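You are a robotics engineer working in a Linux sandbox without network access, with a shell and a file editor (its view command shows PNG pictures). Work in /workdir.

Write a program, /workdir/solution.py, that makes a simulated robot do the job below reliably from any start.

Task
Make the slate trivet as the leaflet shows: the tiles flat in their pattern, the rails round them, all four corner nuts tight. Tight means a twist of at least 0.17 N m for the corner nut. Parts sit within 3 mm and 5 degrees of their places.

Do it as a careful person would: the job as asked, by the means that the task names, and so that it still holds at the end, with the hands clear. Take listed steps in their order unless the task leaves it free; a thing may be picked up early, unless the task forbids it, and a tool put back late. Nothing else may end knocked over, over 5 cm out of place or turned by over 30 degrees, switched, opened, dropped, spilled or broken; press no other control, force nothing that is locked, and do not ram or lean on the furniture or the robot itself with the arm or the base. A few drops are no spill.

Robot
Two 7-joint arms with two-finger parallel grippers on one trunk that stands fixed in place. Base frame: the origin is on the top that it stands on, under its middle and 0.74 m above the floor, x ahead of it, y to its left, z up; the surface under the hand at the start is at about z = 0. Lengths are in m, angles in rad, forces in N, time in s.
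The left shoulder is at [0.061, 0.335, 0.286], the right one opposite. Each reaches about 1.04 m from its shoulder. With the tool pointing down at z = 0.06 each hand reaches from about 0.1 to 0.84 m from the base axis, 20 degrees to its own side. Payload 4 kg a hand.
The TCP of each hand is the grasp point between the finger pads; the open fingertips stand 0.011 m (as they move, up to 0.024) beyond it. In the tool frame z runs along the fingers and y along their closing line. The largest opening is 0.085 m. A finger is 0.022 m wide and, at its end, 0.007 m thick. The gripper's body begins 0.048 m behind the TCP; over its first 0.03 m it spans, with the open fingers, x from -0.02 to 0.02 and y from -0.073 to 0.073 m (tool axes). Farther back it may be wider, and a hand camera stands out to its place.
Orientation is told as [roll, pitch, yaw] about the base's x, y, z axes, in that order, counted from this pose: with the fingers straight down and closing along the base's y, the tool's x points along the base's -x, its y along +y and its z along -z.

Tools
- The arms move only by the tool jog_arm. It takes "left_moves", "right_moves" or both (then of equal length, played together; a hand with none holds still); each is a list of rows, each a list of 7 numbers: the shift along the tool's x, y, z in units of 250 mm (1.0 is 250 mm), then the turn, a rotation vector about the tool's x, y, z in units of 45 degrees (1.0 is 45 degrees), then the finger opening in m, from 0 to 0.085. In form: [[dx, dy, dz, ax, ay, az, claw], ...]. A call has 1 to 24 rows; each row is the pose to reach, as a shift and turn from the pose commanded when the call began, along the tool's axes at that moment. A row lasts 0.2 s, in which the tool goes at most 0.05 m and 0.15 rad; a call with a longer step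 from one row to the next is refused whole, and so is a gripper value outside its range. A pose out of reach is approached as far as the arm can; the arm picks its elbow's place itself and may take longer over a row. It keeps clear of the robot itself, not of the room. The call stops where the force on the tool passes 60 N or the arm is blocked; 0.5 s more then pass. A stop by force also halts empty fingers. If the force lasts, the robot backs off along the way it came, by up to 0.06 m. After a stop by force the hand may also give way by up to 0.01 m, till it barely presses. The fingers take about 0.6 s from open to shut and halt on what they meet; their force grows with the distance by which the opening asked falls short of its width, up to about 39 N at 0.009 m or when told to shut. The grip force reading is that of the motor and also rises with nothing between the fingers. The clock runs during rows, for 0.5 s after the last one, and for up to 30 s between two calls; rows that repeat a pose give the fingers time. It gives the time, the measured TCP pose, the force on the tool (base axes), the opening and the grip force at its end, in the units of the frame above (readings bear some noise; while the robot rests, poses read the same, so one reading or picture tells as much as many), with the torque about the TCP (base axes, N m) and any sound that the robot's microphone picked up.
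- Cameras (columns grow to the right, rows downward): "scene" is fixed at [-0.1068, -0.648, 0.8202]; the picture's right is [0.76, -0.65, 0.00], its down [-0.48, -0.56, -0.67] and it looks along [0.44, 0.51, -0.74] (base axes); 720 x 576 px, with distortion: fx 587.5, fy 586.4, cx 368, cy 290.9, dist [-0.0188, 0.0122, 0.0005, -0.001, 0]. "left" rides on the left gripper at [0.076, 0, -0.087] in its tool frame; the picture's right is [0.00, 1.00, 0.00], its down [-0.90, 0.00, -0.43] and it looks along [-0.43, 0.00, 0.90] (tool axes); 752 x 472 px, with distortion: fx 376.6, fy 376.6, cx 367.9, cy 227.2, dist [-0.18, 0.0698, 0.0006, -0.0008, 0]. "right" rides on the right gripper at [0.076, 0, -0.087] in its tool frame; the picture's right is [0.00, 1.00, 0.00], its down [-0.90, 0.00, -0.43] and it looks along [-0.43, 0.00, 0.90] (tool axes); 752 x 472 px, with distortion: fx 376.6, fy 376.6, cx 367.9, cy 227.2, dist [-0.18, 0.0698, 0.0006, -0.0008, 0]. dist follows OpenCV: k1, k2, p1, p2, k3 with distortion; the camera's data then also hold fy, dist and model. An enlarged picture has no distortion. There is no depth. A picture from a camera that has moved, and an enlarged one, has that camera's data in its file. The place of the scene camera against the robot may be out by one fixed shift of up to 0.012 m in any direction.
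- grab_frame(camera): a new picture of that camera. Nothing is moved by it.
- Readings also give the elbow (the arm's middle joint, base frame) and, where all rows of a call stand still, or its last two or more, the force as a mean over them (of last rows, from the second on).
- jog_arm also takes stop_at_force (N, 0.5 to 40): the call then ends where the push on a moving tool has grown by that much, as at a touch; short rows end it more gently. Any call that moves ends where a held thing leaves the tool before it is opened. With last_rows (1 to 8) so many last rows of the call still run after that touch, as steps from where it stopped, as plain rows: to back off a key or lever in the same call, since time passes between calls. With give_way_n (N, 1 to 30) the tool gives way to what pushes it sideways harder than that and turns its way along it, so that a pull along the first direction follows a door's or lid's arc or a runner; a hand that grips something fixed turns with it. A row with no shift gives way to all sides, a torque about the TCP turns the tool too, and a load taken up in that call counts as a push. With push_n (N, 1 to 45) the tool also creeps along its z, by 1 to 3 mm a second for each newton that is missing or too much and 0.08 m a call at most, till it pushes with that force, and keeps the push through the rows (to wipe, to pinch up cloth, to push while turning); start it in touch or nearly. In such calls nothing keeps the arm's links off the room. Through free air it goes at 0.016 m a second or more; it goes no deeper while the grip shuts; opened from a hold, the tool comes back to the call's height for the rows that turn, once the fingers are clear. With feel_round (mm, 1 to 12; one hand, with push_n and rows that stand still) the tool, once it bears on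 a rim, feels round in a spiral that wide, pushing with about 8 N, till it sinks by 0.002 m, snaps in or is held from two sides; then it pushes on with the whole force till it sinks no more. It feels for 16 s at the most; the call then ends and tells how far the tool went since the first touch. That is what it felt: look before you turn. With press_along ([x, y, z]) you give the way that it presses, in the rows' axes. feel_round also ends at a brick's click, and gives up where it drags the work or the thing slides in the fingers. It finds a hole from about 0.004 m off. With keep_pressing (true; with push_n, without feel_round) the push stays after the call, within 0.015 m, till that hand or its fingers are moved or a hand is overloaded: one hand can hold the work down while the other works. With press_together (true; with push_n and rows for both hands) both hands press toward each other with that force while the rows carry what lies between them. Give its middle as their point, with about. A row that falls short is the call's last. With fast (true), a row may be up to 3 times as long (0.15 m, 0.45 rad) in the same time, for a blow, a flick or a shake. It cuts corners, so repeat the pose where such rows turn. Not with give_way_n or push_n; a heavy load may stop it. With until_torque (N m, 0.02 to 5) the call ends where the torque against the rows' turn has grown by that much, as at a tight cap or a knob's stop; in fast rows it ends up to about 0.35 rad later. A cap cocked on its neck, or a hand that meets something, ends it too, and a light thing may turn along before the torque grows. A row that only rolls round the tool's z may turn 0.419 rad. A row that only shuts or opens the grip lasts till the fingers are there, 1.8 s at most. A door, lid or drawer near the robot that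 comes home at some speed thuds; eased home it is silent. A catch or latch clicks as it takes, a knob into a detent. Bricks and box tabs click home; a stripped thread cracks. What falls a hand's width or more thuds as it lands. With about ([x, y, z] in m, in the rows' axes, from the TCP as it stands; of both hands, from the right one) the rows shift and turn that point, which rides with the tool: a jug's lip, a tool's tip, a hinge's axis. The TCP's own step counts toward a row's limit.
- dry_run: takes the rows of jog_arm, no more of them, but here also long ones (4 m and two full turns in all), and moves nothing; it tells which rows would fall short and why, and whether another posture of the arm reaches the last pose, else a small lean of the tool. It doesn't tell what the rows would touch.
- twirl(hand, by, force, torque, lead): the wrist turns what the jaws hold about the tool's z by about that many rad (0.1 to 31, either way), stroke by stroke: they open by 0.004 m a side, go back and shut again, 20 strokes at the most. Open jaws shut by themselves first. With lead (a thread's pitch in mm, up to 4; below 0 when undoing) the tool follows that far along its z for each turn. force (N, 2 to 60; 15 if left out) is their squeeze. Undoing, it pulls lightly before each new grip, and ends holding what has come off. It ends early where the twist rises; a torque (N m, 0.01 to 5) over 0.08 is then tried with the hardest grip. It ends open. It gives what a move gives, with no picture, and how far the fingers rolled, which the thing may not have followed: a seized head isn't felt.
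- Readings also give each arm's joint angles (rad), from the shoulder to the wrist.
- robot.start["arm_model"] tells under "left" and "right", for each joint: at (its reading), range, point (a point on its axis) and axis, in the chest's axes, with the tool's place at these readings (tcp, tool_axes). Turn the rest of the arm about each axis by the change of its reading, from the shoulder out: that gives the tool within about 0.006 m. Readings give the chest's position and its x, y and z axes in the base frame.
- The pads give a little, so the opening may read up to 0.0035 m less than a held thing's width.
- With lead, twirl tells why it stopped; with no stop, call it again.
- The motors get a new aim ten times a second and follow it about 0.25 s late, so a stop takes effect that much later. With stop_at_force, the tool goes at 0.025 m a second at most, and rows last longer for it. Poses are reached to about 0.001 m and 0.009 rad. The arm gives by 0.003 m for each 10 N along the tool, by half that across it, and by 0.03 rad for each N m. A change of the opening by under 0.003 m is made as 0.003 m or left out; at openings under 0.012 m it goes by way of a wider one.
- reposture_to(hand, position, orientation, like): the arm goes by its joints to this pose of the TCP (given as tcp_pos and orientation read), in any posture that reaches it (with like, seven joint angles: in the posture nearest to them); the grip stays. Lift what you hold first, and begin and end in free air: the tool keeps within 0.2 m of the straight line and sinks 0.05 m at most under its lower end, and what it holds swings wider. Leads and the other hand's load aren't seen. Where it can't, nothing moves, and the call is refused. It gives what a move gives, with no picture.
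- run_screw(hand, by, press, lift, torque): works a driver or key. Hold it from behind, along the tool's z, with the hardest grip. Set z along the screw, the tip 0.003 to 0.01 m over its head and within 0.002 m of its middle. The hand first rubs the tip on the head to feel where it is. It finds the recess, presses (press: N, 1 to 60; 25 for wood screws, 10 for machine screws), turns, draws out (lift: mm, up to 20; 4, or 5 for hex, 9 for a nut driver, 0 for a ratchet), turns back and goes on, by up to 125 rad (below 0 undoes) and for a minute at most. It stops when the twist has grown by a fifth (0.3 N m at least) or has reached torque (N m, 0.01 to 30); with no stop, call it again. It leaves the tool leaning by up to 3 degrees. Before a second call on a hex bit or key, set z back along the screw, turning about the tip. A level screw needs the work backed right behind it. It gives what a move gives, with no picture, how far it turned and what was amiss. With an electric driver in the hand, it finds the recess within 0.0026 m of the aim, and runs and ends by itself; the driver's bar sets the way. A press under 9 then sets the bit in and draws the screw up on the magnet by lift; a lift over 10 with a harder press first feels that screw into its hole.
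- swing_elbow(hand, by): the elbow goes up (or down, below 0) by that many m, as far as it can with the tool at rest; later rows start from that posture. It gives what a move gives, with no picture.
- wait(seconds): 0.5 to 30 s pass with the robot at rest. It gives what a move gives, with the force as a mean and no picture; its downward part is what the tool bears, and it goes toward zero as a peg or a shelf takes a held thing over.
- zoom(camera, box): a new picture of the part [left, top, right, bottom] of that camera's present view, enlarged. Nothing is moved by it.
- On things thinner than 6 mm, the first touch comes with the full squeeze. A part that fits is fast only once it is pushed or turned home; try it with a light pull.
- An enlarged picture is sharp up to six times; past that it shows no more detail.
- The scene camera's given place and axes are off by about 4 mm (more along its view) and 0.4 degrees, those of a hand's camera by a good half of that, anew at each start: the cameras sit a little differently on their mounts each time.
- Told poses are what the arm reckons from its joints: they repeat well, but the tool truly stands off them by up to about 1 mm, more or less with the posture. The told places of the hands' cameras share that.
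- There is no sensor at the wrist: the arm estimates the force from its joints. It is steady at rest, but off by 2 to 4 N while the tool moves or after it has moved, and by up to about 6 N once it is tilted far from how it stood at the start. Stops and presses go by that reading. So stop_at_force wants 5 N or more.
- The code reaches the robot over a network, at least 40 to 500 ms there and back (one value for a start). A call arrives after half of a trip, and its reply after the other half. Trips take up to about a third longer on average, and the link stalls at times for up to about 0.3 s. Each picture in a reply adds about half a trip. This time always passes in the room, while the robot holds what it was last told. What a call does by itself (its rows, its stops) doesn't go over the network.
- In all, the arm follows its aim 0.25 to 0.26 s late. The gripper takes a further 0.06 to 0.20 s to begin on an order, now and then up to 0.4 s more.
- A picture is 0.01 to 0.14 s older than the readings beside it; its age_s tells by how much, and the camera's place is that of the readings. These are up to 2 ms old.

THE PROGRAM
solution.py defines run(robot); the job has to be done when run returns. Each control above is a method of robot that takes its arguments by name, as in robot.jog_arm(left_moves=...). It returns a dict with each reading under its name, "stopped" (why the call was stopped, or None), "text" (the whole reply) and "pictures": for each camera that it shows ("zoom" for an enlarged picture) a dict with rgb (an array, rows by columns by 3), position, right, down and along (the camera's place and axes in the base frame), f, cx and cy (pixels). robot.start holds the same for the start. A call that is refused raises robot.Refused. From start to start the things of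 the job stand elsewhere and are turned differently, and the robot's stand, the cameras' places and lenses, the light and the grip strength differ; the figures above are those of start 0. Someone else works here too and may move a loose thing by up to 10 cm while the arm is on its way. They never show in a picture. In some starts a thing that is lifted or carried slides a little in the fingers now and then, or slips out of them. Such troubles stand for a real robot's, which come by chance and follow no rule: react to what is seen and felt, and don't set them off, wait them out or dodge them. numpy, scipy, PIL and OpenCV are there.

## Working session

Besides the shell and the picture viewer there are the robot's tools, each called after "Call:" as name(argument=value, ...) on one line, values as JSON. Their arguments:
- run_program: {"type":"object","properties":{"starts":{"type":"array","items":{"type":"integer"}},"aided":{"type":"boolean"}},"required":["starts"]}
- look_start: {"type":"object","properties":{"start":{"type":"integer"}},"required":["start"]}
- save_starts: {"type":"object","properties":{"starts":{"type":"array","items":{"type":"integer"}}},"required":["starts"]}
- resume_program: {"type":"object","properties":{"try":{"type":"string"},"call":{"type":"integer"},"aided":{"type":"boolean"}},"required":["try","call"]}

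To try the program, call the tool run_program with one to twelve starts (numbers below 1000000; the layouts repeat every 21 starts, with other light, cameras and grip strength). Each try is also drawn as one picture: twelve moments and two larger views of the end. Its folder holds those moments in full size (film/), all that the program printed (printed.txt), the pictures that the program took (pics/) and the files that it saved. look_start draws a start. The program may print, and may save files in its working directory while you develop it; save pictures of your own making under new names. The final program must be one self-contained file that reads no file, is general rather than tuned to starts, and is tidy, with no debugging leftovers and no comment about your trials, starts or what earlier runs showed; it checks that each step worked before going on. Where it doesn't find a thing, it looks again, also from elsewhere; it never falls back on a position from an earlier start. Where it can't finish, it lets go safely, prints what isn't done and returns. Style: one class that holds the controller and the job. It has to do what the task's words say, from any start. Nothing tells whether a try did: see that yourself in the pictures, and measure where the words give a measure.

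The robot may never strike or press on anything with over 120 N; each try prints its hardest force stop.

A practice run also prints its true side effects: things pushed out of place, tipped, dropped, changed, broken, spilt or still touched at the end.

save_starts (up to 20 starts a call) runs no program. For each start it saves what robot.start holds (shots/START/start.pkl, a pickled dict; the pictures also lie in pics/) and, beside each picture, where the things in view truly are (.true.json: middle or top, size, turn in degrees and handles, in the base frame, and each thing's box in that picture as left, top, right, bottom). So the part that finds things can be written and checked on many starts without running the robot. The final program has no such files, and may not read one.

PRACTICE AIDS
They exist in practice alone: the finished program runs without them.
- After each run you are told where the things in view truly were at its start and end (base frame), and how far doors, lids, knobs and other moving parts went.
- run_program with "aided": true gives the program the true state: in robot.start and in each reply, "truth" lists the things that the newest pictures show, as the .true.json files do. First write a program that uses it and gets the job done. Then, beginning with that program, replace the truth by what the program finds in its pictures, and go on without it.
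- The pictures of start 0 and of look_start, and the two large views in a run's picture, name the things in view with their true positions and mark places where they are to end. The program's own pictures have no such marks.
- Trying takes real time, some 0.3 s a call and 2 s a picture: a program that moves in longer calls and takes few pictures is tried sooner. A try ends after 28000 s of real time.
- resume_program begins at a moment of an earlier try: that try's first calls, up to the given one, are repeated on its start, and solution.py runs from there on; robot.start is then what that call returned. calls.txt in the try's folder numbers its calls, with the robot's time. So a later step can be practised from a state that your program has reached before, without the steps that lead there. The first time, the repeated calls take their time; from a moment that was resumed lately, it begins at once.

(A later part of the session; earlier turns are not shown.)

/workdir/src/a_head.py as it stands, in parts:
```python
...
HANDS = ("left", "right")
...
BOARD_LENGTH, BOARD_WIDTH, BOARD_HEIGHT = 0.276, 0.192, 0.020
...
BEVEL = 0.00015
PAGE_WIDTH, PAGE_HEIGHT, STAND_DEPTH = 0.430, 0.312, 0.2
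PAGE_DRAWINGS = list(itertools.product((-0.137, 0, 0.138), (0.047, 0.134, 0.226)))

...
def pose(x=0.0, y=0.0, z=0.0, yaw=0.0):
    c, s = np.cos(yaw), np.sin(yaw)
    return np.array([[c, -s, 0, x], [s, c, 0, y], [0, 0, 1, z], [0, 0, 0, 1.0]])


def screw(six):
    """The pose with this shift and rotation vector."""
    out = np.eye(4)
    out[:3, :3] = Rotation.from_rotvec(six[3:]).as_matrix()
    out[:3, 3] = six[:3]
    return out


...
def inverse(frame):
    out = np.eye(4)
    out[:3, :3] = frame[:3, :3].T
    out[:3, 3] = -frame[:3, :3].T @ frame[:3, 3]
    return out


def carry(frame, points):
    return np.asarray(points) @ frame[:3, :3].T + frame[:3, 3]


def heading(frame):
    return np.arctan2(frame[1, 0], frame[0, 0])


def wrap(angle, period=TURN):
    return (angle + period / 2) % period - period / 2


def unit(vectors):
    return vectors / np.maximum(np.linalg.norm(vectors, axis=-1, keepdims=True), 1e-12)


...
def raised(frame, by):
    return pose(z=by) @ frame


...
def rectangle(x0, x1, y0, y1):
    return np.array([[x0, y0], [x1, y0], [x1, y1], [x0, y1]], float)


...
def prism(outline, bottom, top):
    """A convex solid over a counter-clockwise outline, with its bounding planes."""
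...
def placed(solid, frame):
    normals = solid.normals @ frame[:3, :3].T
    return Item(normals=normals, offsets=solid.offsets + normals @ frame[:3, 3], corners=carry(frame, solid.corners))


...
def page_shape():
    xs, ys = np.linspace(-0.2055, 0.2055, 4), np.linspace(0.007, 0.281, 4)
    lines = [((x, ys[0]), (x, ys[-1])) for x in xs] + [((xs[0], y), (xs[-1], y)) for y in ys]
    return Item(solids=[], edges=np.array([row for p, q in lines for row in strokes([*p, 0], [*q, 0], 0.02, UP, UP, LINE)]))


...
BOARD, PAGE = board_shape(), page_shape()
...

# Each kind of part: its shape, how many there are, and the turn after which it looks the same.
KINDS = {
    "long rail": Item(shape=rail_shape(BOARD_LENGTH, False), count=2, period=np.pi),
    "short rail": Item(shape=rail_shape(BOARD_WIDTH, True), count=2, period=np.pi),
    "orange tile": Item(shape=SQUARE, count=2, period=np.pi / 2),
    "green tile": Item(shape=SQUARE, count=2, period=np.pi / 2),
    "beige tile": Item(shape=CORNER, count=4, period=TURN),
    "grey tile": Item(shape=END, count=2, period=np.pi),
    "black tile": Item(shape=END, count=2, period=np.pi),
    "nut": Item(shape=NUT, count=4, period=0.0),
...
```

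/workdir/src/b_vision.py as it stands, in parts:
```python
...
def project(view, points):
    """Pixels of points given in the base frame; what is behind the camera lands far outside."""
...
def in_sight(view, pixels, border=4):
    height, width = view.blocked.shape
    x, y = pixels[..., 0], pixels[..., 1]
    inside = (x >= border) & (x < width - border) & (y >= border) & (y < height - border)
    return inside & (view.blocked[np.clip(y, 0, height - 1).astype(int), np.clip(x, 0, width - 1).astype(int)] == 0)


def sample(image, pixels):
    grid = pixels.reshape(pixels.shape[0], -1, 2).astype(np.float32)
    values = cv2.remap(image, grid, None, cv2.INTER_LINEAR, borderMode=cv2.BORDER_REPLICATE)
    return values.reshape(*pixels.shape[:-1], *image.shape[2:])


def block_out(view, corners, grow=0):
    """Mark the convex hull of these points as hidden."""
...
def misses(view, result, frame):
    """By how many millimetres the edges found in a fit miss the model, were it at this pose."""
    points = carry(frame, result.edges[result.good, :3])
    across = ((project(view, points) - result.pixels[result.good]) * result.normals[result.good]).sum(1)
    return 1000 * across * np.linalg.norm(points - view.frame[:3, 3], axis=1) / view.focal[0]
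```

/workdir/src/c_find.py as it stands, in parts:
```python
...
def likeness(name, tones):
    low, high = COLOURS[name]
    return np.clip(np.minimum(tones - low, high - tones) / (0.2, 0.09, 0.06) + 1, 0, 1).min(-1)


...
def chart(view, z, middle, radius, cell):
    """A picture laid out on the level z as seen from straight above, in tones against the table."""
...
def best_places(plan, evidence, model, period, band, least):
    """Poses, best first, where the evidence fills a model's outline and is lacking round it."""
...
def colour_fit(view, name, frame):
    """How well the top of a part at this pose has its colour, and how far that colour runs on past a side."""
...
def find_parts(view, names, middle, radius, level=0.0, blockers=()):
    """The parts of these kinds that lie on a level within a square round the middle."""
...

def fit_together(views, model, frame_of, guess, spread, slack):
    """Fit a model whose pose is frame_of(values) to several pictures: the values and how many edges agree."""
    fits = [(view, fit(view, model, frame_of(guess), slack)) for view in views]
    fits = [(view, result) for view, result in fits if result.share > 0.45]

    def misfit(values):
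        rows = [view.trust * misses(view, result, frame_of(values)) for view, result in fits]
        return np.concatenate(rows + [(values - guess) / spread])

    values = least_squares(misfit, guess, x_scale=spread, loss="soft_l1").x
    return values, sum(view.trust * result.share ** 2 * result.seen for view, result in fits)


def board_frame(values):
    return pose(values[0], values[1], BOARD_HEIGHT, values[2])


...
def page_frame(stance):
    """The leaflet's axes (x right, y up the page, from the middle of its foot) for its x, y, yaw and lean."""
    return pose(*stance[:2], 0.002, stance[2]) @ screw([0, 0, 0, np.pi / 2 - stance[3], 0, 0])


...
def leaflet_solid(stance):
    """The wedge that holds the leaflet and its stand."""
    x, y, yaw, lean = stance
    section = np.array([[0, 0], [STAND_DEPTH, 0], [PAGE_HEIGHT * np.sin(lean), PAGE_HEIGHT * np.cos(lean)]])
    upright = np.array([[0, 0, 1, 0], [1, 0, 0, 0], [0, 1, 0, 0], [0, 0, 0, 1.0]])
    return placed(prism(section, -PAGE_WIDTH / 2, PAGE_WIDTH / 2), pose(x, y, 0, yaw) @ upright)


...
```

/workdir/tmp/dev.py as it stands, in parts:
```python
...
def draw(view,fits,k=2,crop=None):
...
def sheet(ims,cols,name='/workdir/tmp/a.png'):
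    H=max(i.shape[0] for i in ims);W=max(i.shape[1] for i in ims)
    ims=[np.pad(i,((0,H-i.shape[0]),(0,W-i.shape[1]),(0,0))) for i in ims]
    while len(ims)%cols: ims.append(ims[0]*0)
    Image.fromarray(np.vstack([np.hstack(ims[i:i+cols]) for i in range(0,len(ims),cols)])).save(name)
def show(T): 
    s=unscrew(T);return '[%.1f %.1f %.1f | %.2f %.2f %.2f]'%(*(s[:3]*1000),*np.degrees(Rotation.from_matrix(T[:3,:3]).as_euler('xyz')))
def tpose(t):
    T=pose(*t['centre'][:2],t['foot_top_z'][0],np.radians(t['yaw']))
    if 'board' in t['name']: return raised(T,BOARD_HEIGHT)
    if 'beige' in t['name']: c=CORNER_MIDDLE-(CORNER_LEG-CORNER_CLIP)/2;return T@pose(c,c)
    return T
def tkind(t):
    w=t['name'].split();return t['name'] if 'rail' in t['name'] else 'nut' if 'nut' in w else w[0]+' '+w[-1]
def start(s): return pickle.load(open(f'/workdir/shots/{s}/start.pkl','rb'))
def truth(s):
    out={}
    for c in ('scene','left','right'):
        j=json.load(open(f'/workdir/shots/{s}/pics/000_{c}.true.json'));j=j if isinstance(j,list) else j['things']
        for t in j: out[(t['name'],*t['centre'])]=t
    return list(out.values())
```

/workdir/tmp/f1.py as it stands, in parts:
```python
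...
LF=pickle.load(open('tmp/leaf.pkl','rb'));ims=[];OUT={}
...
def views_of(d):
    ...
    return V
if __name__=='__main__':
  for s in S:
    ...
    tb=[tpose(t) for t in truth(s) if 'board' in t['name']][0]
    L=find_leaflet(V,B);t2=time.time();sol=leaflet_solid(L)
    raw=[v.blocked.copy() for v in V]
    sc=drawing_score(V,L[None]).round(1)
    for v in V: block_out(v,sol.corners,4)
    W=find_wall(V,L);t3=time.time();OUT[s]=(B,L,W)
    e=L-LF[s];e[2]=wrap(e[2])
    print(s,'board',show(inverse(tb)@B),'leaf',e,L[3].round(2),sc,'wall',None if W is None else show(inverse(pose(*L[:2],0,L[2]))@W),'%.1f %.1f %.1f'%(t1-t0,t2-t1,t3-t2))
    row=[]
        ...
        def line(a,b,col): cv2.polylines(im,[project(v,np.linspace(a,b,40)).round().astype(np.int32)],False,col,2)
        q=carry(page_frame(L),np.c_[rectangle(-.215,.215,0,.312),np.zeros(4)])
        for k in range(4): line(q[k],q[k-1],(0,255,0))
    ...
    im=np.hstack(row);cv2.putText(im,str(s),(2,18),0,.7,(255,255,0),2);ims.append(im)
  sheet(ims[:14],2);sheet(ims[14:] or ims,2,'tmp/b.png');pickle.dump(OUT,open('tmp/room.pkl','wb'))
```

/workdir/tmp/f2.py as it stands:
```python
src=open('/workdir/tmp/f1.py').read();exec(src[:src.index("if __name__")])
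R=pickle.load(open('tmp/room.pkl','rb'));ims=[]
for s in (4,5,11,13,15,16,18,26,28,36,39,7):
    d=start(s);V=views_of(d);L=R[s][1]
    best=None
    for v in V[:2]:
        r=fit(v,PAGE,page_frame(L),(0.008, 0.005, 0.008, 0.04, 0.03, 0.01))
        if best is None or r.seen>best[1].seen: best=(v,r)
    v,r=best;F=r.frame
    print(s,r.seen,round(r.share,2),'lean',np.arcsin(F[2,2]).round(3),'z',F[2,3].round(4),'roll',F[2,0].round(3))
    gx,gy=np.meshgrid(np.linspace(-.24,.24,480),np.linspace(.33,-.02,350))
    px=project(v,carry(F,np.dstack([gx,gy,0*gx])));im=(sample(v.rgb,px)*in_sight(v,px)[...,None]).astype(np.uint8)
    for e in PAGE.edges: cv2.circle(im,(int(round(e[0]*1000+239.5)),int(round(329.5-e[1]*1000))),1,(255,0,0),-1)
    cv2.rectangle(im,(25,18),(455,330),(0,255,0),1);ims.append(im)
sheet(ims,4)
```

View /workdir/tmp/a.png

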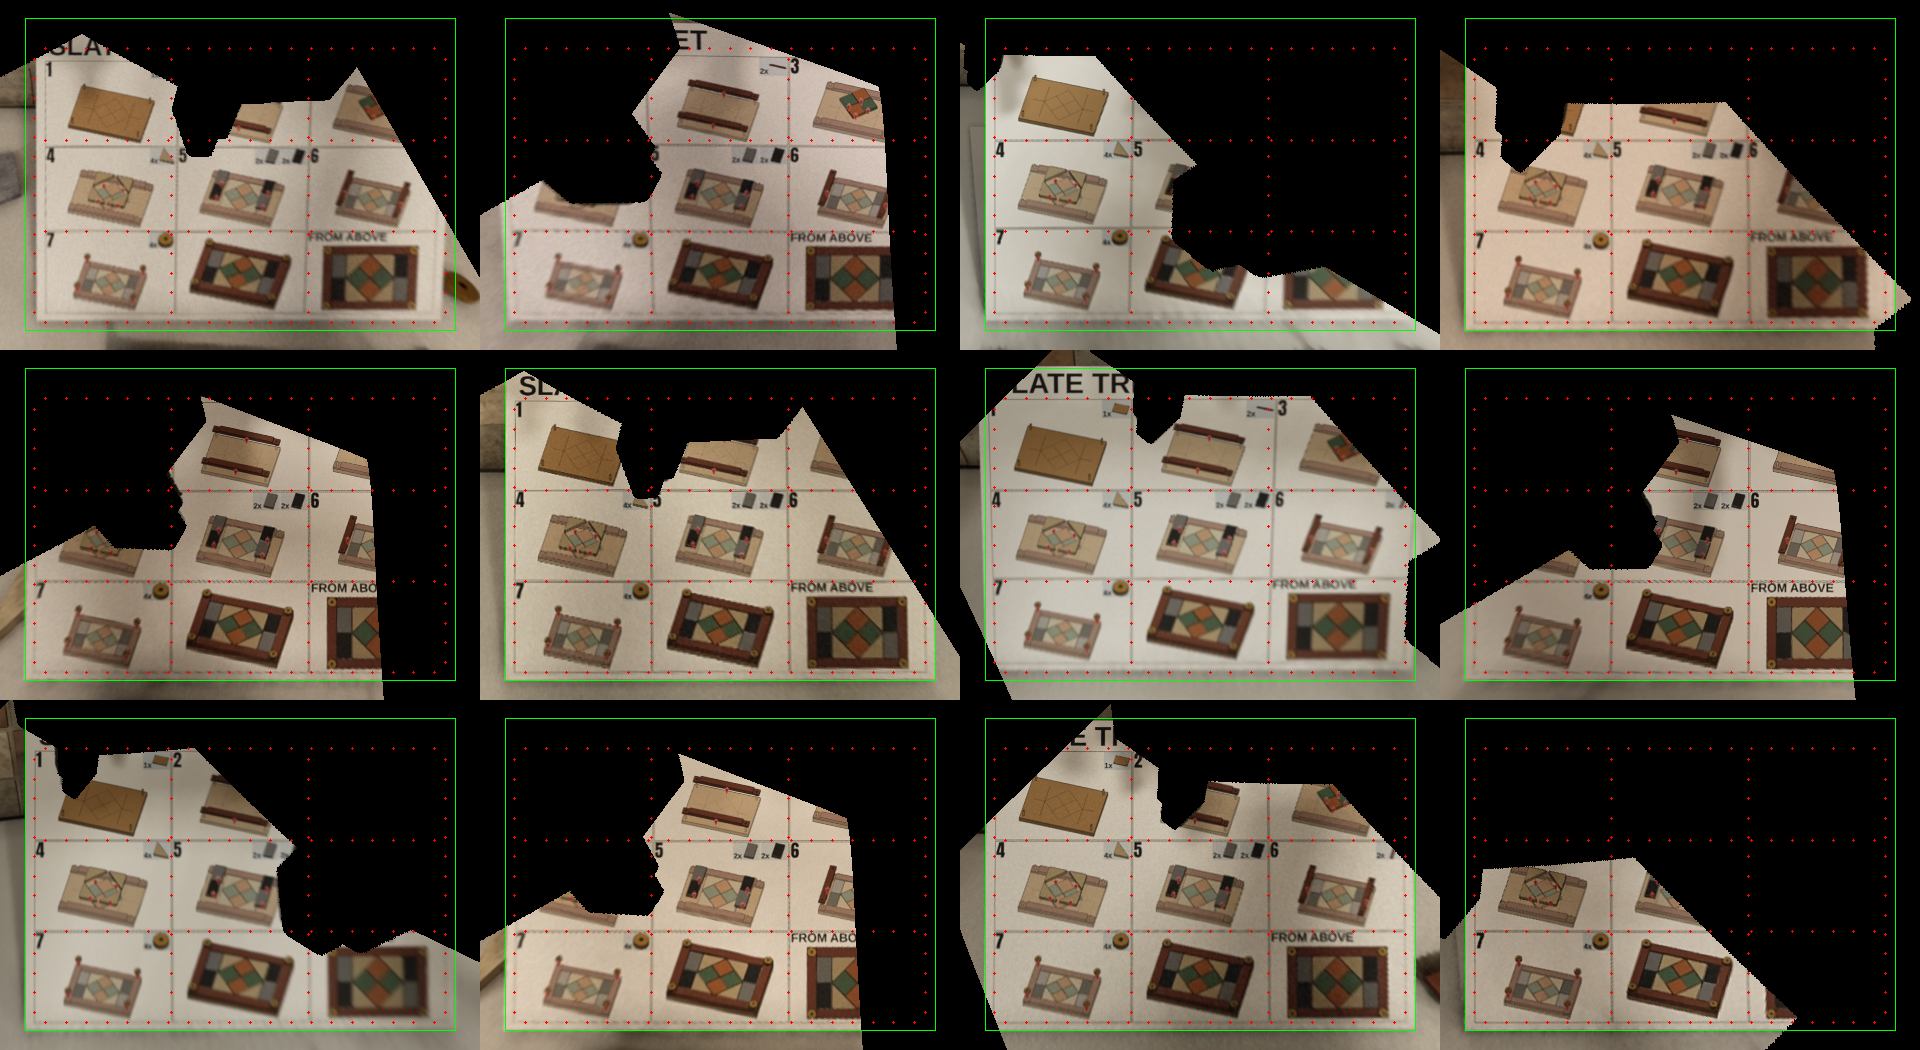

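```bash
cd /workdir; python - <<'E'
p='/workdir/src/a_head.py';s=open(p).read()
s=s.replace("PAGE_WIDTH, PAGE_HEIGHT, STAND_DEPTH = 0.430, 0.312, 0.2","PAGE_WIDTH, PAGE_HEIGHT, PAGE_LEAN, STAND_DEPTH = 0.420, 0.306, 0.5, 0.2")
s=s.replace("(-0.137, 0, 0.138), (0.047, 0.134, 0.226)","(-0.134, 0, 0.134), (0.046, 0.131, 0.218)")
s=s.replace("np.linspace(-0.2055, 0.2055, 4), np.linspace(0.007, 0.281, 4)","np.linspace(-0.201, 0.201, 4), np.linspace(0.007, 0.2735, 4)")
open(p,'w').write(s)
p='/workdir/src/c_find.py';s=open(p).read()
a=s.index("def board_frame");b=len(s)
s=s[:s.index("def fit_together")]+'''def fit_together(views, model, guess, slack, mounting):
    """Fit a thing that stands on the table to several pictures: its place and how many edges bear it out.

    The model's pose is the place times its mounting.
    """
    spread = np.array([0.01, 0.01, 0.05])
    fits = [(view, fit(view, model, guess @ mounting, slack)) for view in views]
    fits = [(view, result) for view, result in fits if result.share > 0.45]

    def moved(change):
        return guess @ pose(change[0], change[1], 0, change[2])

    def misfit(change):
        rows = [view.trust * misses(view, result, moved(change) @ mounting) for view, result in fits]
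        return np.concatenate(rows + [change / spread])

    change = least_squares(misfit, np.zeros(3), x_scale=spread, loss="soft_l1").x
    return moved(change), sum(view.trust * result.share ** 2 * result.seen for view, result in fits)


def find_board(views):
    """The pose of the bare board; None if it isn't seen."""
    plans = [chart(view, BOARD_HEIGHT, (0.35, 0), 0.6, 0.004) for view in views]
    weights = [plan.seen * view.trust for plan, view in zip(plans, views)]
    evidence = sum((2 * likeness("board", plan.tones) - 1) * weight for plan, weight in zip(plans, weights))
    found = [fit_together(views, BOARD, guess, (0.007, 0.007, 0, 0, 0, 0.04), pose(z=BOARD_HEIGHT))
             for guess in best_places(plans[0], evidence / (sum(weights) + 0.05), BOARD, np.pi, 0.014, 0.6)]
    place, support = max(found, key=lambda pair: pair[1], default=(None, 0))
    return raised(place, BOARD_HEIGHT) if support > 25 else None


def drawing_score(views, stances):
    """For each x, y and yaw of the leaflet, how many drawings on white paper are seen where they should be."""
    cell = [(0, 0), (0.02, 0.01), (-0.02, 0.01), (0.02, -0.01), (-0.02, -0.01),
            (0.058, -0.02), (-0.058, -0.02), (0.058, 0.005), (-0.058, 0.005)]
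    right, back, up = carry(PAGE_MOUNTING, [(x + dx, y + dy, 0) for x, y in PAGE_DRAWINGS for dx, dy in cell]).T
    x, y, yaw = stances.T[:, :, None]
    points = np.stack([x + right * np.cos(yaw) - back * np.sin(yaw), y + right * np.sin(yaw) + back * np.cos(yaw),
                       up + 0 * x], -1)
    total = 0
    for view in views:
        pixels = project(view, points).reshape(len(stances), -1, len(cell), 2)
        seen, tones = in_sight(view, pixels), sample(view.tones, pixels) - view.tint
        white = tones[..., 0] - 1.5 * np.abs(tones[..., 1])
        paper = np.where(seen[..., 5:], white[..., 5:], 1).min(2)
        ink = (np.clip((paper[..., None] - white[..., :5]) / 0.25 - 0.4, -0.5, 1) * seen[..., :5]).mean(2)
        total = total + (np.where(paper > -0.9, ink, -0.3) * seen[..., 5:].mean(2) ** 0.5).sum(1)
    return total


def find_leaflet(views, board):
    """The middle of the leaflet's foot (y toward its back) along a side of the board; None if it isn't seen."""
    dice = np.random.default_rng(0)
    along, back, turn = dice.uniform((-0.25, 0.09, -0.35), (0.25, 0.28, 0.35), (16000, 3)).T
    side = dice.choice([-1, 1], len(along))
    feet = carry(board, np.c_[along, back * side, 0 * along])
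    stances = np.c_[feet[:, :2], heading(board) + turn + np.pi * (side < 0)]
    for spread in np.outer((1, 1, 0.5, 0.25), (0.01, 0.01, 0.04)):
        stances = stances[np.argsort(-drawing_score(views, stances))[:100]]
        stances = np.vstack([stances, stances.repeat(20, 0) + dice.normal(size=(2000, 3)) * spread])
    scores = drawing_score(views, stances)
    if scores.max() < 4:
        return None
    x, y, yaw = stances[scores.argmax()]
    return fit_together(views, PAGE, pose(x, y, 0, yaw), (0.007, 0.003, 0.006, 0.008, 0.025, 0.012), PAGE_MOUNTING)[0]


def find_wall(views, leaflet):
    """The foot of the wall behind the leaflet (y into it), where the bright table ends; None if it isn't seen."""
    turns, depths = np.arange(-0.25, 0.25, 0.008), np.arange(0.12, 0.5, 0.004)
    grid = np.dstack(np.meshgrid(np.arange(-0.7, 0.7, 0.008), depths, [0.0]))
    scores = np.zeros((len(turns), len(depths) - 4))
    for view, (k, turn) in itertools.product(views, enumerate(turns)):
        pixels = project(view, carry(leaflet @ pose(yaw=turn), grid))
        tones, seen = sample(view.tones, pixels) - view.tint, in_sight(view, pixels)
        drop = tones[:-4, :, 0] - np.minimum(tones[3:-1, :, 0], tones[4:, :, 0])
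        table = (np.abs(tones[:-4, :, 1]) < 0.15) & (tones[:-4, :, 0] > -1.0)
        scores[k] += (np.clip(drop / 0.25 - 0.6, -0.6, 1) * table * seen[:-4] * seen[4:]).sum(1)
    k, row = np.unravel_index(scores.argmax(), scores.shape)
    return leaflet @ pose(yaw=turns[k]) @ pose(y=depths[row + 2]) if scores.max() > 15 else None
'''
open(p,'w').write(s)
p='/workdir/src/a_head.py';s=open(p).read()
s=s.replace('''
# Each kind of part''','''PAGE_MOUNTING = screw([0, 0, 0.002, np.pi / 2 - PAGE_LEAN, 0, 0])
LEAFLET = placed(prism(np.array([[0, 0], [STAND_DEPTH, 0], PAGE_HEIGHT * PAGE_MOUNTING[1:3, 1]]),
                       -PAGE_WIDTH / 2, PAGE_WIDTH / 2), np.eye(4)[[2, 0, 1, 3]])
WALL = prism(rectangle(-3, 3, 0, 1), -1, 3)

# Each kind of part''')
open(p,'w').write(s)
p='/workdir/tmp/f1.py';s=open(p).read()
s=s.replace("sol=leaflet_solid(L)","sol=placed(LEAFLET,L);Ls=np.r_[L[:2,3],heading(L)]").replace("drawing_score(V,L[None])","drawing_score(V,Ls[None])").replace("e=L-LF[s]","e=Ls-LF[s][:3]").replace("L[3].round(2),","show(inverse(tb)@L),").replace("inverse(pose(*L[:2],0,L[2]))@W","inverse(L)@W").replace("page_frame(L),np.c_[rectangle(-.215,.215,0,.312)","L@PAGE_MOUNTING,np.c_[rectangle(-.21,.21,0,.306)")
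open(p,'w').write(s)
p='/workdir/tmp/f2.py';s=open(p).read()
s=s.replace("page_frame(L),(0.008, 0.005, 0.008, 0.04, 0.03, 0.01)","L@PAGE_MOUNTING,(0.004, 0.004, 0.004, 0.02, 0.02, 0.01)").replace("(25,18),(455,330)","(30,24),(450,330)")
open(p,'w').write(s)
E
python tmp/f1.py; cp tmp/a.png tmp/c.png; python tmp/f2.py
```

```text
0 board [-0.5 -2.7 0.0 | 0.00 0.00 179.76] leaf [-0.0015 -0.0129 -0.0031] [-92.1 131.8 -20.0 | 0.00 0.00 -1.37] [8.5] wall [-12.7 235.7 0.0 | 0.00 0.00 3.09] 0.8 0.7 0.2
1 board [-2.2 0.5 0.0 | 0.00 0.00 -179.55] leaf [ 0.0017 -0.0019 -0.0126] [-19.8 134.9 -20.0 | 0.00 0.00 3.54] [14.4] wall [2.6 256.0 0.0 | 0.00 0.00 -0.57] 0.7 0.6 0.3
2 board [-0.1 -1.4 0.0 | 0.00 0.00 -179.59] leaf [ 0.005  -0.0084  0.0105] [4.9 157.1 -20.0 | 0.00 0.00 0.18] [15.3] wall [-11.9 219.7 0.0 | 0.00 0.00 3.09] 0.7 0.7 0.2
3 board [-0.2 -0.7 0.0 | 0.00 0.00 179.68] leaf [-0.0052  0.023   0.0069] [74.1 178.5 -20.0 | 0.00 0.00 0.49] [8.2] wall [2.4 236.0 0.0 | 0.00 0.00 -0.57] 0.8 0.6 0.2
4 board [1.2 1.9 0.0 | 0.00 0.00 179.56] leaf [ 0.0138 -0.0161 -0.0149] [-3.9 132.1 -20.0 | 0.00 0.00 2.31] [12.7] wall [2.8 276.0 0.0 | 0.00 0.00 -0.57] 0.8 0.7 0.2
5 board [-0.9 0.5 0.0 | 0.00 0.00 0.58] leaf [ 0.004   0.0015 -0.0125] [-16.9 134.4 -20.0 | 0.00 0.00 5.51] [14.] wall [-3.6 256.0 0.0 | 0.00 0.00 0.80] 0.7 0.6 0.2
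6 board [1.3 2.1 0.0 | 0.00 0.00 179.35] leaf [ 0.0165 -0.0089 -0.0363] [18.1 172.9 -20.0 | 0.00 0.00 -1.27] [11.4] wall [-9.6 207.8 0.0 | 0.00 0.00 2.64] 0.5 0.7 0.2
7 board [-3.0 2.2 0.0 | 0.00 0.00 -179.99] leaf [-0.0297  0.0095 -0.0105] [55.2 150.9 -20.0 | 0.00 0.00 -6.95] [8.2] wall [-14.1 227.6 0.0 | 0.00 0.00 3.55] 0.6 0.6 0.2
8 board [0.6 0.6 0.0 | 0.00 0.00 179.62] leaf [ 0.0149 -0.0005 -0.0243] [-87.0 166.0 -20.0 | 0.00 0.00 4.34] [6.7] wall [3.8 212.0 0.0 | 0.00 0.00 -1.03] 0.6 0.7 0.2
9 board [3.8 -2.0 0.0 | 0.00 0.00 179.69] leaf [ 0.0024 -0.0144 -0.011 ] [-55.1 131.8 -20.0 | 0.00 0.00 -2.12] [17.4] wall [-14.9 239.5 0.0 | 0.00 0.00 3.55] 0.7 0.6 0.2
10 board [1.6 -0.3 0.0 | 0.00 0.00 -179.98] leaf [ 0.0011 -0.0032  0.0027] [21.6 183.0 -20.0 | 0.00 0.00 -0.87] [15.8] wall [-10.7 231.8 0.0 | 0.00 0.00 2.64] 0.6 0.7 0.2
11 board [1.8 -2.2 0.0 | 0.00 0.00 179.62] leaf [0.0108 0.0022 0.0242] [28.5 134.7 -20.0 | 0.00 0.00 -1.90] [13.3] wall [7.1 271.9 0.0 | 0.00 0.00 -1.49] 0.6 0.6 0.3
12 board [-0.6 0.4 0.0 | 0.00 0.00 179.95] leaf [-0.0028 -0.0013  0.0111] [34.1 152.5 -20.0 | 0.00 0.00 4.41] [13.] wall [24.1 226.7 0.0 | 0.00 0.00 -6.07] 0.8 0.8 0.3
13 board [4.9 -4.6 0.0 | 0.00 0.00 -179.38] leaf [-0.0019  0.0293  0.0132] [-93.0 173.7 -20.0 | 0.00 0.00 6.51] [12.2] wall [-2.9 208.0 0.0 | 0.00 0.00 0.80] 0.7 0.6 0.2
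14 board [-2.0 0.0 0.0 | 0.00 0.00 -179.74] leaf [-0.0027 -0.0009  0.0122] [95.0 152.7 -20.0 | 0.00 0.00 4.33] [12.1] wall [27.8 242.4 0.0 | 0.00 0.00 -6.53] 0.8 0.8 0.2
15 board [2.1 0.4 0.0 | 0.00 0.00 179.43] leaf [-0.0151 -0.0007 -0.0264] [-4.8 126.9 -20.0 | 0.00 0.00 2.24] [10.2] wall [2.8 276.0 0.0 | 0.00 0.00 -0.57] 1.0 0.7 0.3
16 board [-6.4 2.5 0.0 | 0.00 0.00 178.83] leaf [ 0.0032 -0.0146 -0.0087] [20.2 158.1 -20.0 | 0.00 0.00 0.91] [13.] wall [-1.4 236.0 0.0 | 0.00 0.00 0.34] 0.6 0.7 0.2
17 board [0.1 3.4 0.0 | 0.00 0.00 -179.46] leaf [ 0.0024 -0.0015  0.0153] [66.4 156.4 -20.0 | 0.00 0.00 6.72] [14.7] wall [14.6 251.6 0.0 | 0.00 0.00 -3.32] 0.9 0.8 0.2
18 board [-1.2 -0.5 0.0 | 0.00 0.00 179.63] leaf [ 0.002  -0.0099 -0.0234] [-64.1 164.7 -20.0 | 0.00 0.00 -3.60] [15.2] wall [-1.3 216.0 0.0 | 0.00 0.00 0.34] 0.6 0.7 0.3
19 board [-0.0 3.0 0.0 | 0.00 0.00 179.97] leaf [ 0.0029 -0.0057 -0.0155] [-31.0 167.1 -20.0 | 0.00 0.00 -9.89] [14.] wall [-41.5 236.4 0.0 | 0.00 0.00 9.97] 0.6 0.8 0.2
21 board [1.4 -2.5 0.0 | 0.00 0.00 179.72] leaf [ 0.0126 -0.019  -0.1101] [-92.5 140.5 -20.0 | 0.00 0.00 -0.53] [10.7] wall [-10.7 231.8 0.0 | 0.00 0.00 2.64] 0.8 0.6 0.2
22 board [0.2 3.0 0.0 | 0.00 0.00 -179.91] leaf [-0.0014  0.0025  0.0035] [-17.1 137.0 -20.0 | 0.00 0.00 3.77] [15.4] wall [6.7 255.9 0.0 | 0.00 0.00 -1.49] 0.9 0.7 0.3
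26 board [1.1 1.7 0.0 | 0.00 0.00 -0.47] leaf [ 0.0034 -0.0062 -0.0221] [-13.4 139.7 -20.0 | 0.00 0.00 4.44] [8.8] wall [-3.4 244.0 0.0 | 0.00 0.00 0.80] 0.7 0.8 0.2
28 board [2.4 -0.2 0.0 | 0.00 0.00 -179.92] leaf [-0.0073  0.0027 -0.0738] [55.8 147.5 -20.0 | 0.00 0.00 -7.59] [9.8] wall [-33.7 249.7 0.0 | 0.00 0.00 7.68] 0.6 0.6 0.2
36 board [-1.3 2.8 0.0 | 0.00 0.00 179.51] leaf [ 0.0027  0.0056 -0.0138] [-8.4 129.2 -20.0 | 0.00 0.00 2.32] [14.5] wall [14.2 283.6 0.0 | 0.00 0.00 -2.86] 0.8 0.7 0.2
39 board [-1.1 -2.3 0.0 | 0.00 0.00 179.50] leaf [-0.0032  0.0066  0.0232] [-62.2 164.4 -20.0 | 0.00 0.00 -3.52] [15.6] wall [0.4 220.0 0.0 | 0.00 0.00 -0.11] 0.7 0.6 0.2
4 98 0.84 lean 0.509 z 0.0002 roll 0.006
5 76 0.78 lean 0.504 z 0.0008 roll 0.0
11 58 0.84 lean 0.52 z 0.0057 roll 0.003
13 80 0.85 lean 0.508 z 0.0099 roll 0.006
15 62 0.97 lean 0.512 z 0.0053 roll 0.003
16 90 0.88 lean 0.515 z -0.0017 roll 0.007
18 108 0.79 lean 0.517 z 0.0011 roll 0.003
26 60 1.0 lean 0.509 z 0.0068 roll 0.0
28 77 0.87 lean 0.516 z 0.0035 roll 0.004
36 60 0.97 lean 0.502 z 0.0046 roll 0.002
39 99 0.87 lean 0.515 z 0.0013 roll 0.003
7 40 1.0 lean 0.503 z 0.0035 roll 0.009
```

View /workdir/tmp/b.png

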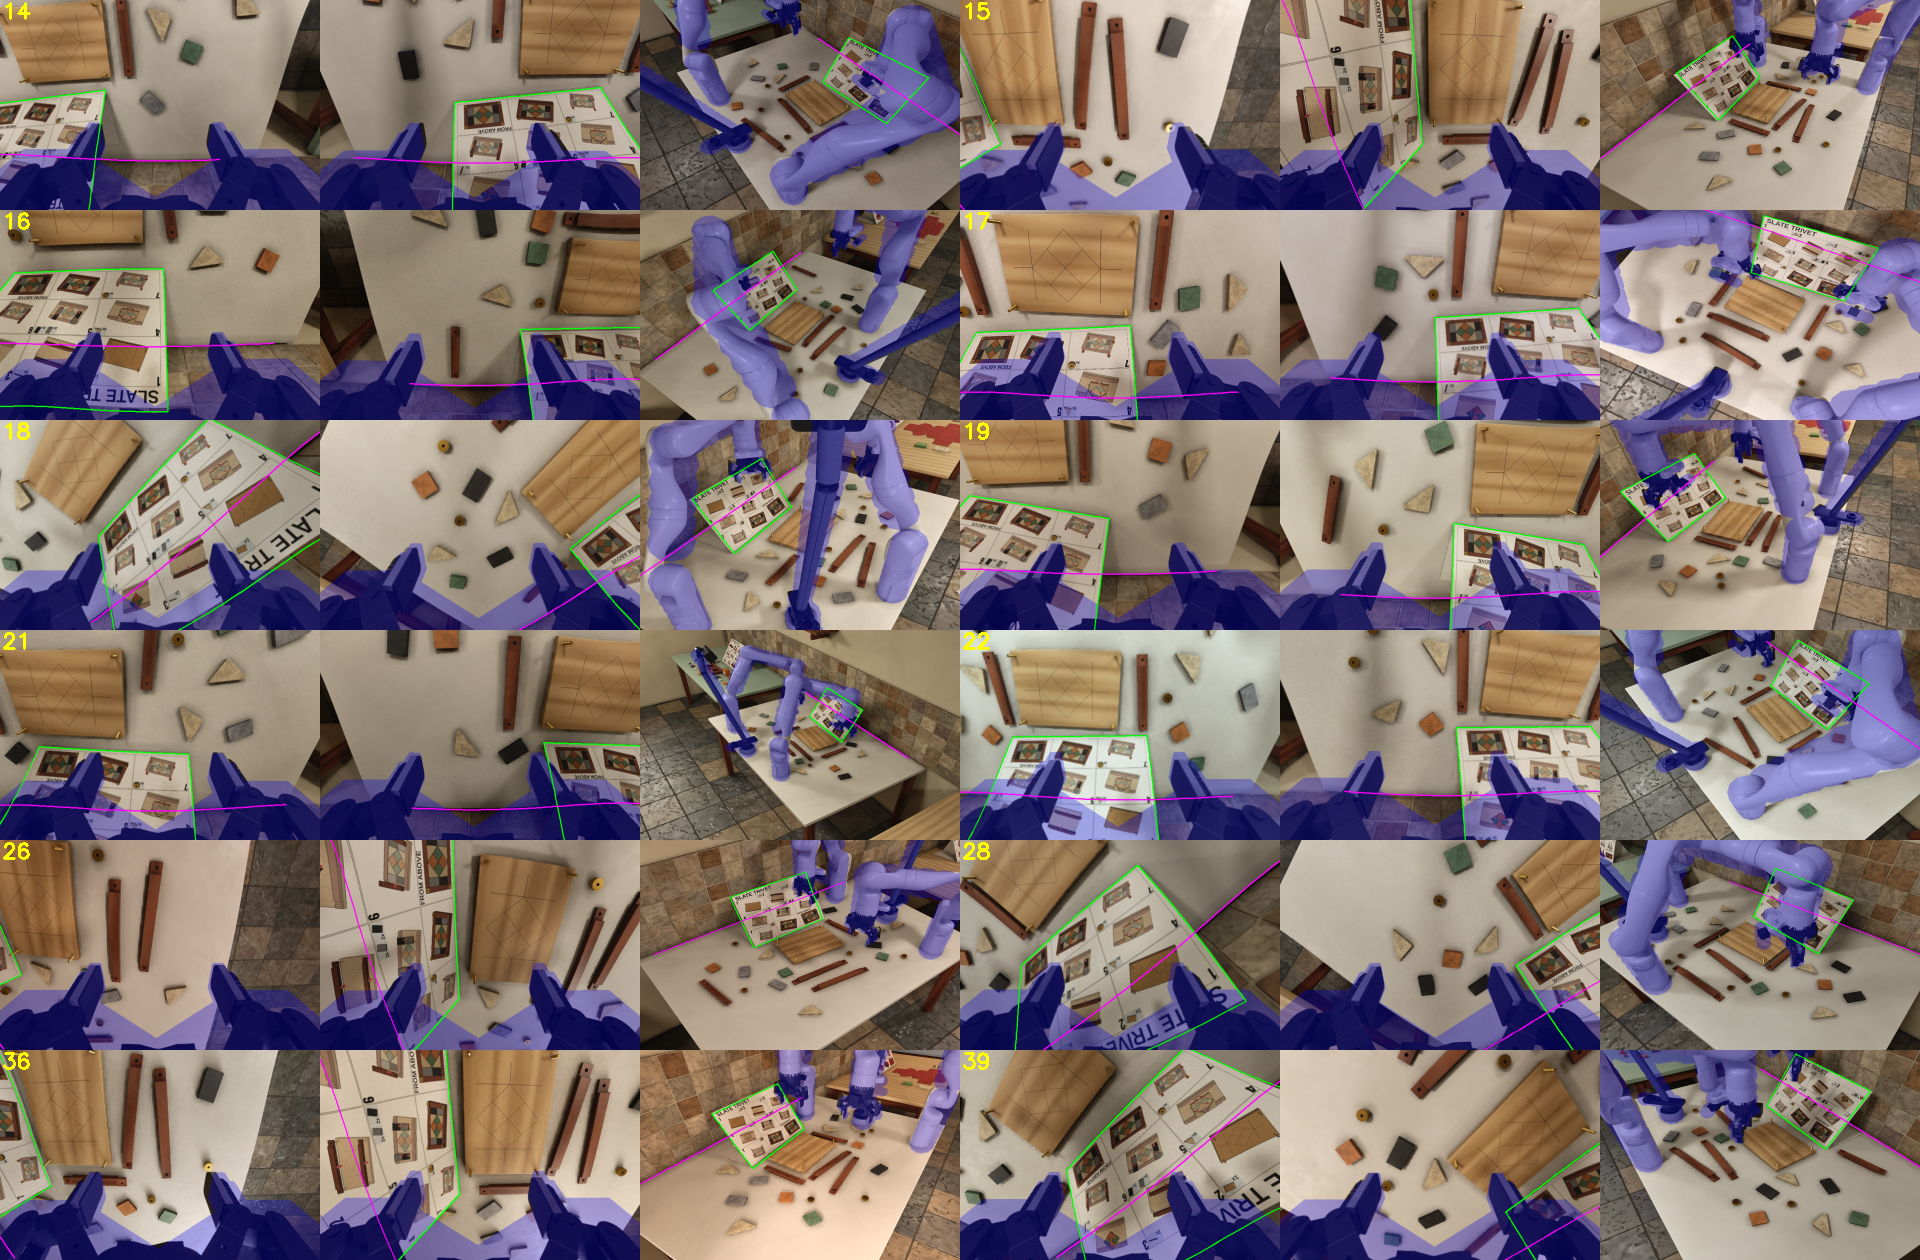

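```bash
cd /workdir; sed -i 's/0.420, 0.306, 0.5, 0.2/0.420, 0.306, 0.51, 0.2/; s/screw(\[0, 0, 0.002, np.pi/screw([0, 0, 0.003, np.pi/' src/a_head.py; cat > tmp/f3.py <<'E'
src=open('/workdir/tmp/f1.py').read();exec(src[:src.index("if __name__")])
R=pickle.load(open('tmp/room.pkl','rb'));ims=[];n=0;errs=[]
for s in S:
    d=start(s);V=views_of(d);B,L,W=R[s];TR=[t for t in truth(s) if 'board' not in t['name']]
    for h,v in zip(HANDS,V):
        block_out(v,placed(LEAFLET,L).corners,3);block_out(v,placed(BOARD.body,B).corners,1)
        t0=time.time();P=find_parts(v,KINDS,v.frame[:2,3]+.15*v.frame[:2,2],.5);dt=time.time()-t0
        P=[p for p in P if carry(inverse(W),p.frame[:3,3])[1]<0]
        used=set();bad=False
        for t in TR:
            T=tpose(t);k=tkind(t);m=[i for i,p in enumerate(P) if p.name==k and np.linalg.norm(p.frame[:2,3]-T[:2,3])<.012]
            if m: used.add(m[0]);n+=1;errs.append([np.linalg.norm(P[m[0]].frame[:2,3]-T[:2,3])*1000,np.degrees(abs(wrap(heading(P[m[0]].frame)-heading(T),KINDS[k].period)))])
            else:
                r=fit(v,KINDS[k].shape,T,(.003,.003,0,0,0,.03))
                if r.whole>.9: print(s,h,'MISS',k,T[:2,3],round(r.share,2),round(r.whole,2),np.round(colour_fit(v,k,r.frame),2),'el',unit(v.frame[:3,3]-T[:3,3])[2].round(2));bad=True
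        for i,p in enumerate(P):
            if i not in used and p.name not in('nut','black tile'): print(s,h,'EXTRA',p.name,p.frame[:2,3],round(p.merit,2));bad=True
        im=draw(v,[],1)
        for p in P:
            m=KINDS[p.name].shape;px=project(v,carry(p.frame,np.c_[m.outline,np.full(len(m.outline),m.top)])).round().astype(np.int32)
            cv2.polylines(im,[px],True,(0,255,0),1);cv2.putText(im,p.name[:5],tuple(px.max(0)),0,.7,(255,0,0),2)
        cv2.putText(im,f'{s}{h[0]}',(2,28),0,1,(255,255,0),2)
        ims.append(cv2.resize(im,(384,241),interpolation=cv2.INTER_AREA))
print(n,np.percentile(errs,[50,95,100],axis=0),dt)
sheet(ims[:30],5);sheet(ims[30:] or ims,5,'tmp/b.png')
E
python tmp/f3.py
```

```text
0 left MISS grey tile [0.546 0.311] 1.0 1.0 [1.   0.43] el 0.79
4 left MISS grey tile [0.468 0.032] 0.97 1.0 [1.   0.74] el 0.99
5 right MISS long rail [0.541 0.229] 0.79 1.0 [0.93 0.  ] el 0.72
5 right EXTRA short rail [0.5527 0.2241] 1.78
8 left EXTRA beige tile [0.5031 0.2557] 1.3
8 right MISS short rail [ 0.467 -0.106] 0.51 1.0 [0.96 0.  ] el 0.96
9 left MISS short rail [0.452 0.22 ] 0.51 1.0 [1. 0.] el 0.99
10 left MISS beige tile [0.4879 0.4189] 0.82 1.0 [1.   0.81] el 0.79
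10 right MISS short rail [ 0.473 -0.171] 0.62 1.0 [1. 0.] el 0.97
11 left MISS grey tile [0.43  0.245] 0.97 1.0 [1.   0.57] el 0.93
11 right MISS short rail [ 0.583 -0.261] 0.59 1.0 [1. 0.] el 0.91
12 left MISS grey tile [0.517 0.111] 0.94 1.0 [1.   0.61] el 0.84
13 left MISS long rail [ 0.366 -0.261] 0.68 1.0 [1. 0.] el 0.78
13 left MISS green tile [ 0.6   -0.367] 0.5 1.0 [0.86 1.  ] el 0.62
13 left MISS beige tile [ 0.6501 -0.4219] 0.54 1.0 [0.9 1. ] el 0.57
13 left EXTRA green tile [ 0.6011 -0.3802] 2.0
14 left MISS grey tile [0.603 0.266] 1.0 1.0 [0.99 0.78] el 0.9
15 left MISS long rail [0.463 0.066] 0.52 1.0 [1. 0.] el 0.94
15 left MISS black tile [0.388 0.25 ] 0.68 1.0 [0.99 0.  ] el 0.95
15 right MISS long rail [0.463 0.066] 0.96 1.0 [0.66 0.  ] el 0.82
15 right EXTRA short rail [0.476  0.0654] 1.72
16 right EXTRA long rail [ 0.2519 -0.2448] 1.56
16 right EXTRA orange tile [ 0.5316 -0.8517] 1.39
18 left MISS green tile [ 0.822 -0.467] 0.97 0.94 [1. 0.] el 0.54
18 right EXTRA short rail [ 0.7732 -0.8674] 1.74
21 right MISS short rail [ 0.457 -0.338] 0.61 1.0 [1. 0.] el 0.96
22 left MISS short rail [0.458 0.197] 0.56 1.0 [1. 0.] el 0.97
22 left MISS short rail [ 0.44  -0.193] 0.56 1.0 [1. 0.] el 0.79
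22 right EXTRA orange tile [ 0.6496 -0.7244] 1.25
28 right MISS short rail [ 0.56 -0.24] 0.52 1.0 [1. 0.] el 0.85
28 right EXTRA short rail [ 0.7742 -0.8676] 1.46
36 left MISS long rail [0.463 0.066] 0.59 1.0 [1. 0.] el 0.96
36 left MISS orange tile [0.741 0.032] 0.41 1.0 [0.75 0.  ] el 0.7
36 left MISS green tile [0.779 0.164] 0.47 1.0 [0.57 0.4 ] el 0.67
39 right MISS black tile [ 0.727 -0.335] 0.58 1.0 [1. 0.] el 0.67
147 [[3.031  0.3049]
 [6.6362 0.828 ]
 [9.0031 1.6145]] 2.9691386222839355
```

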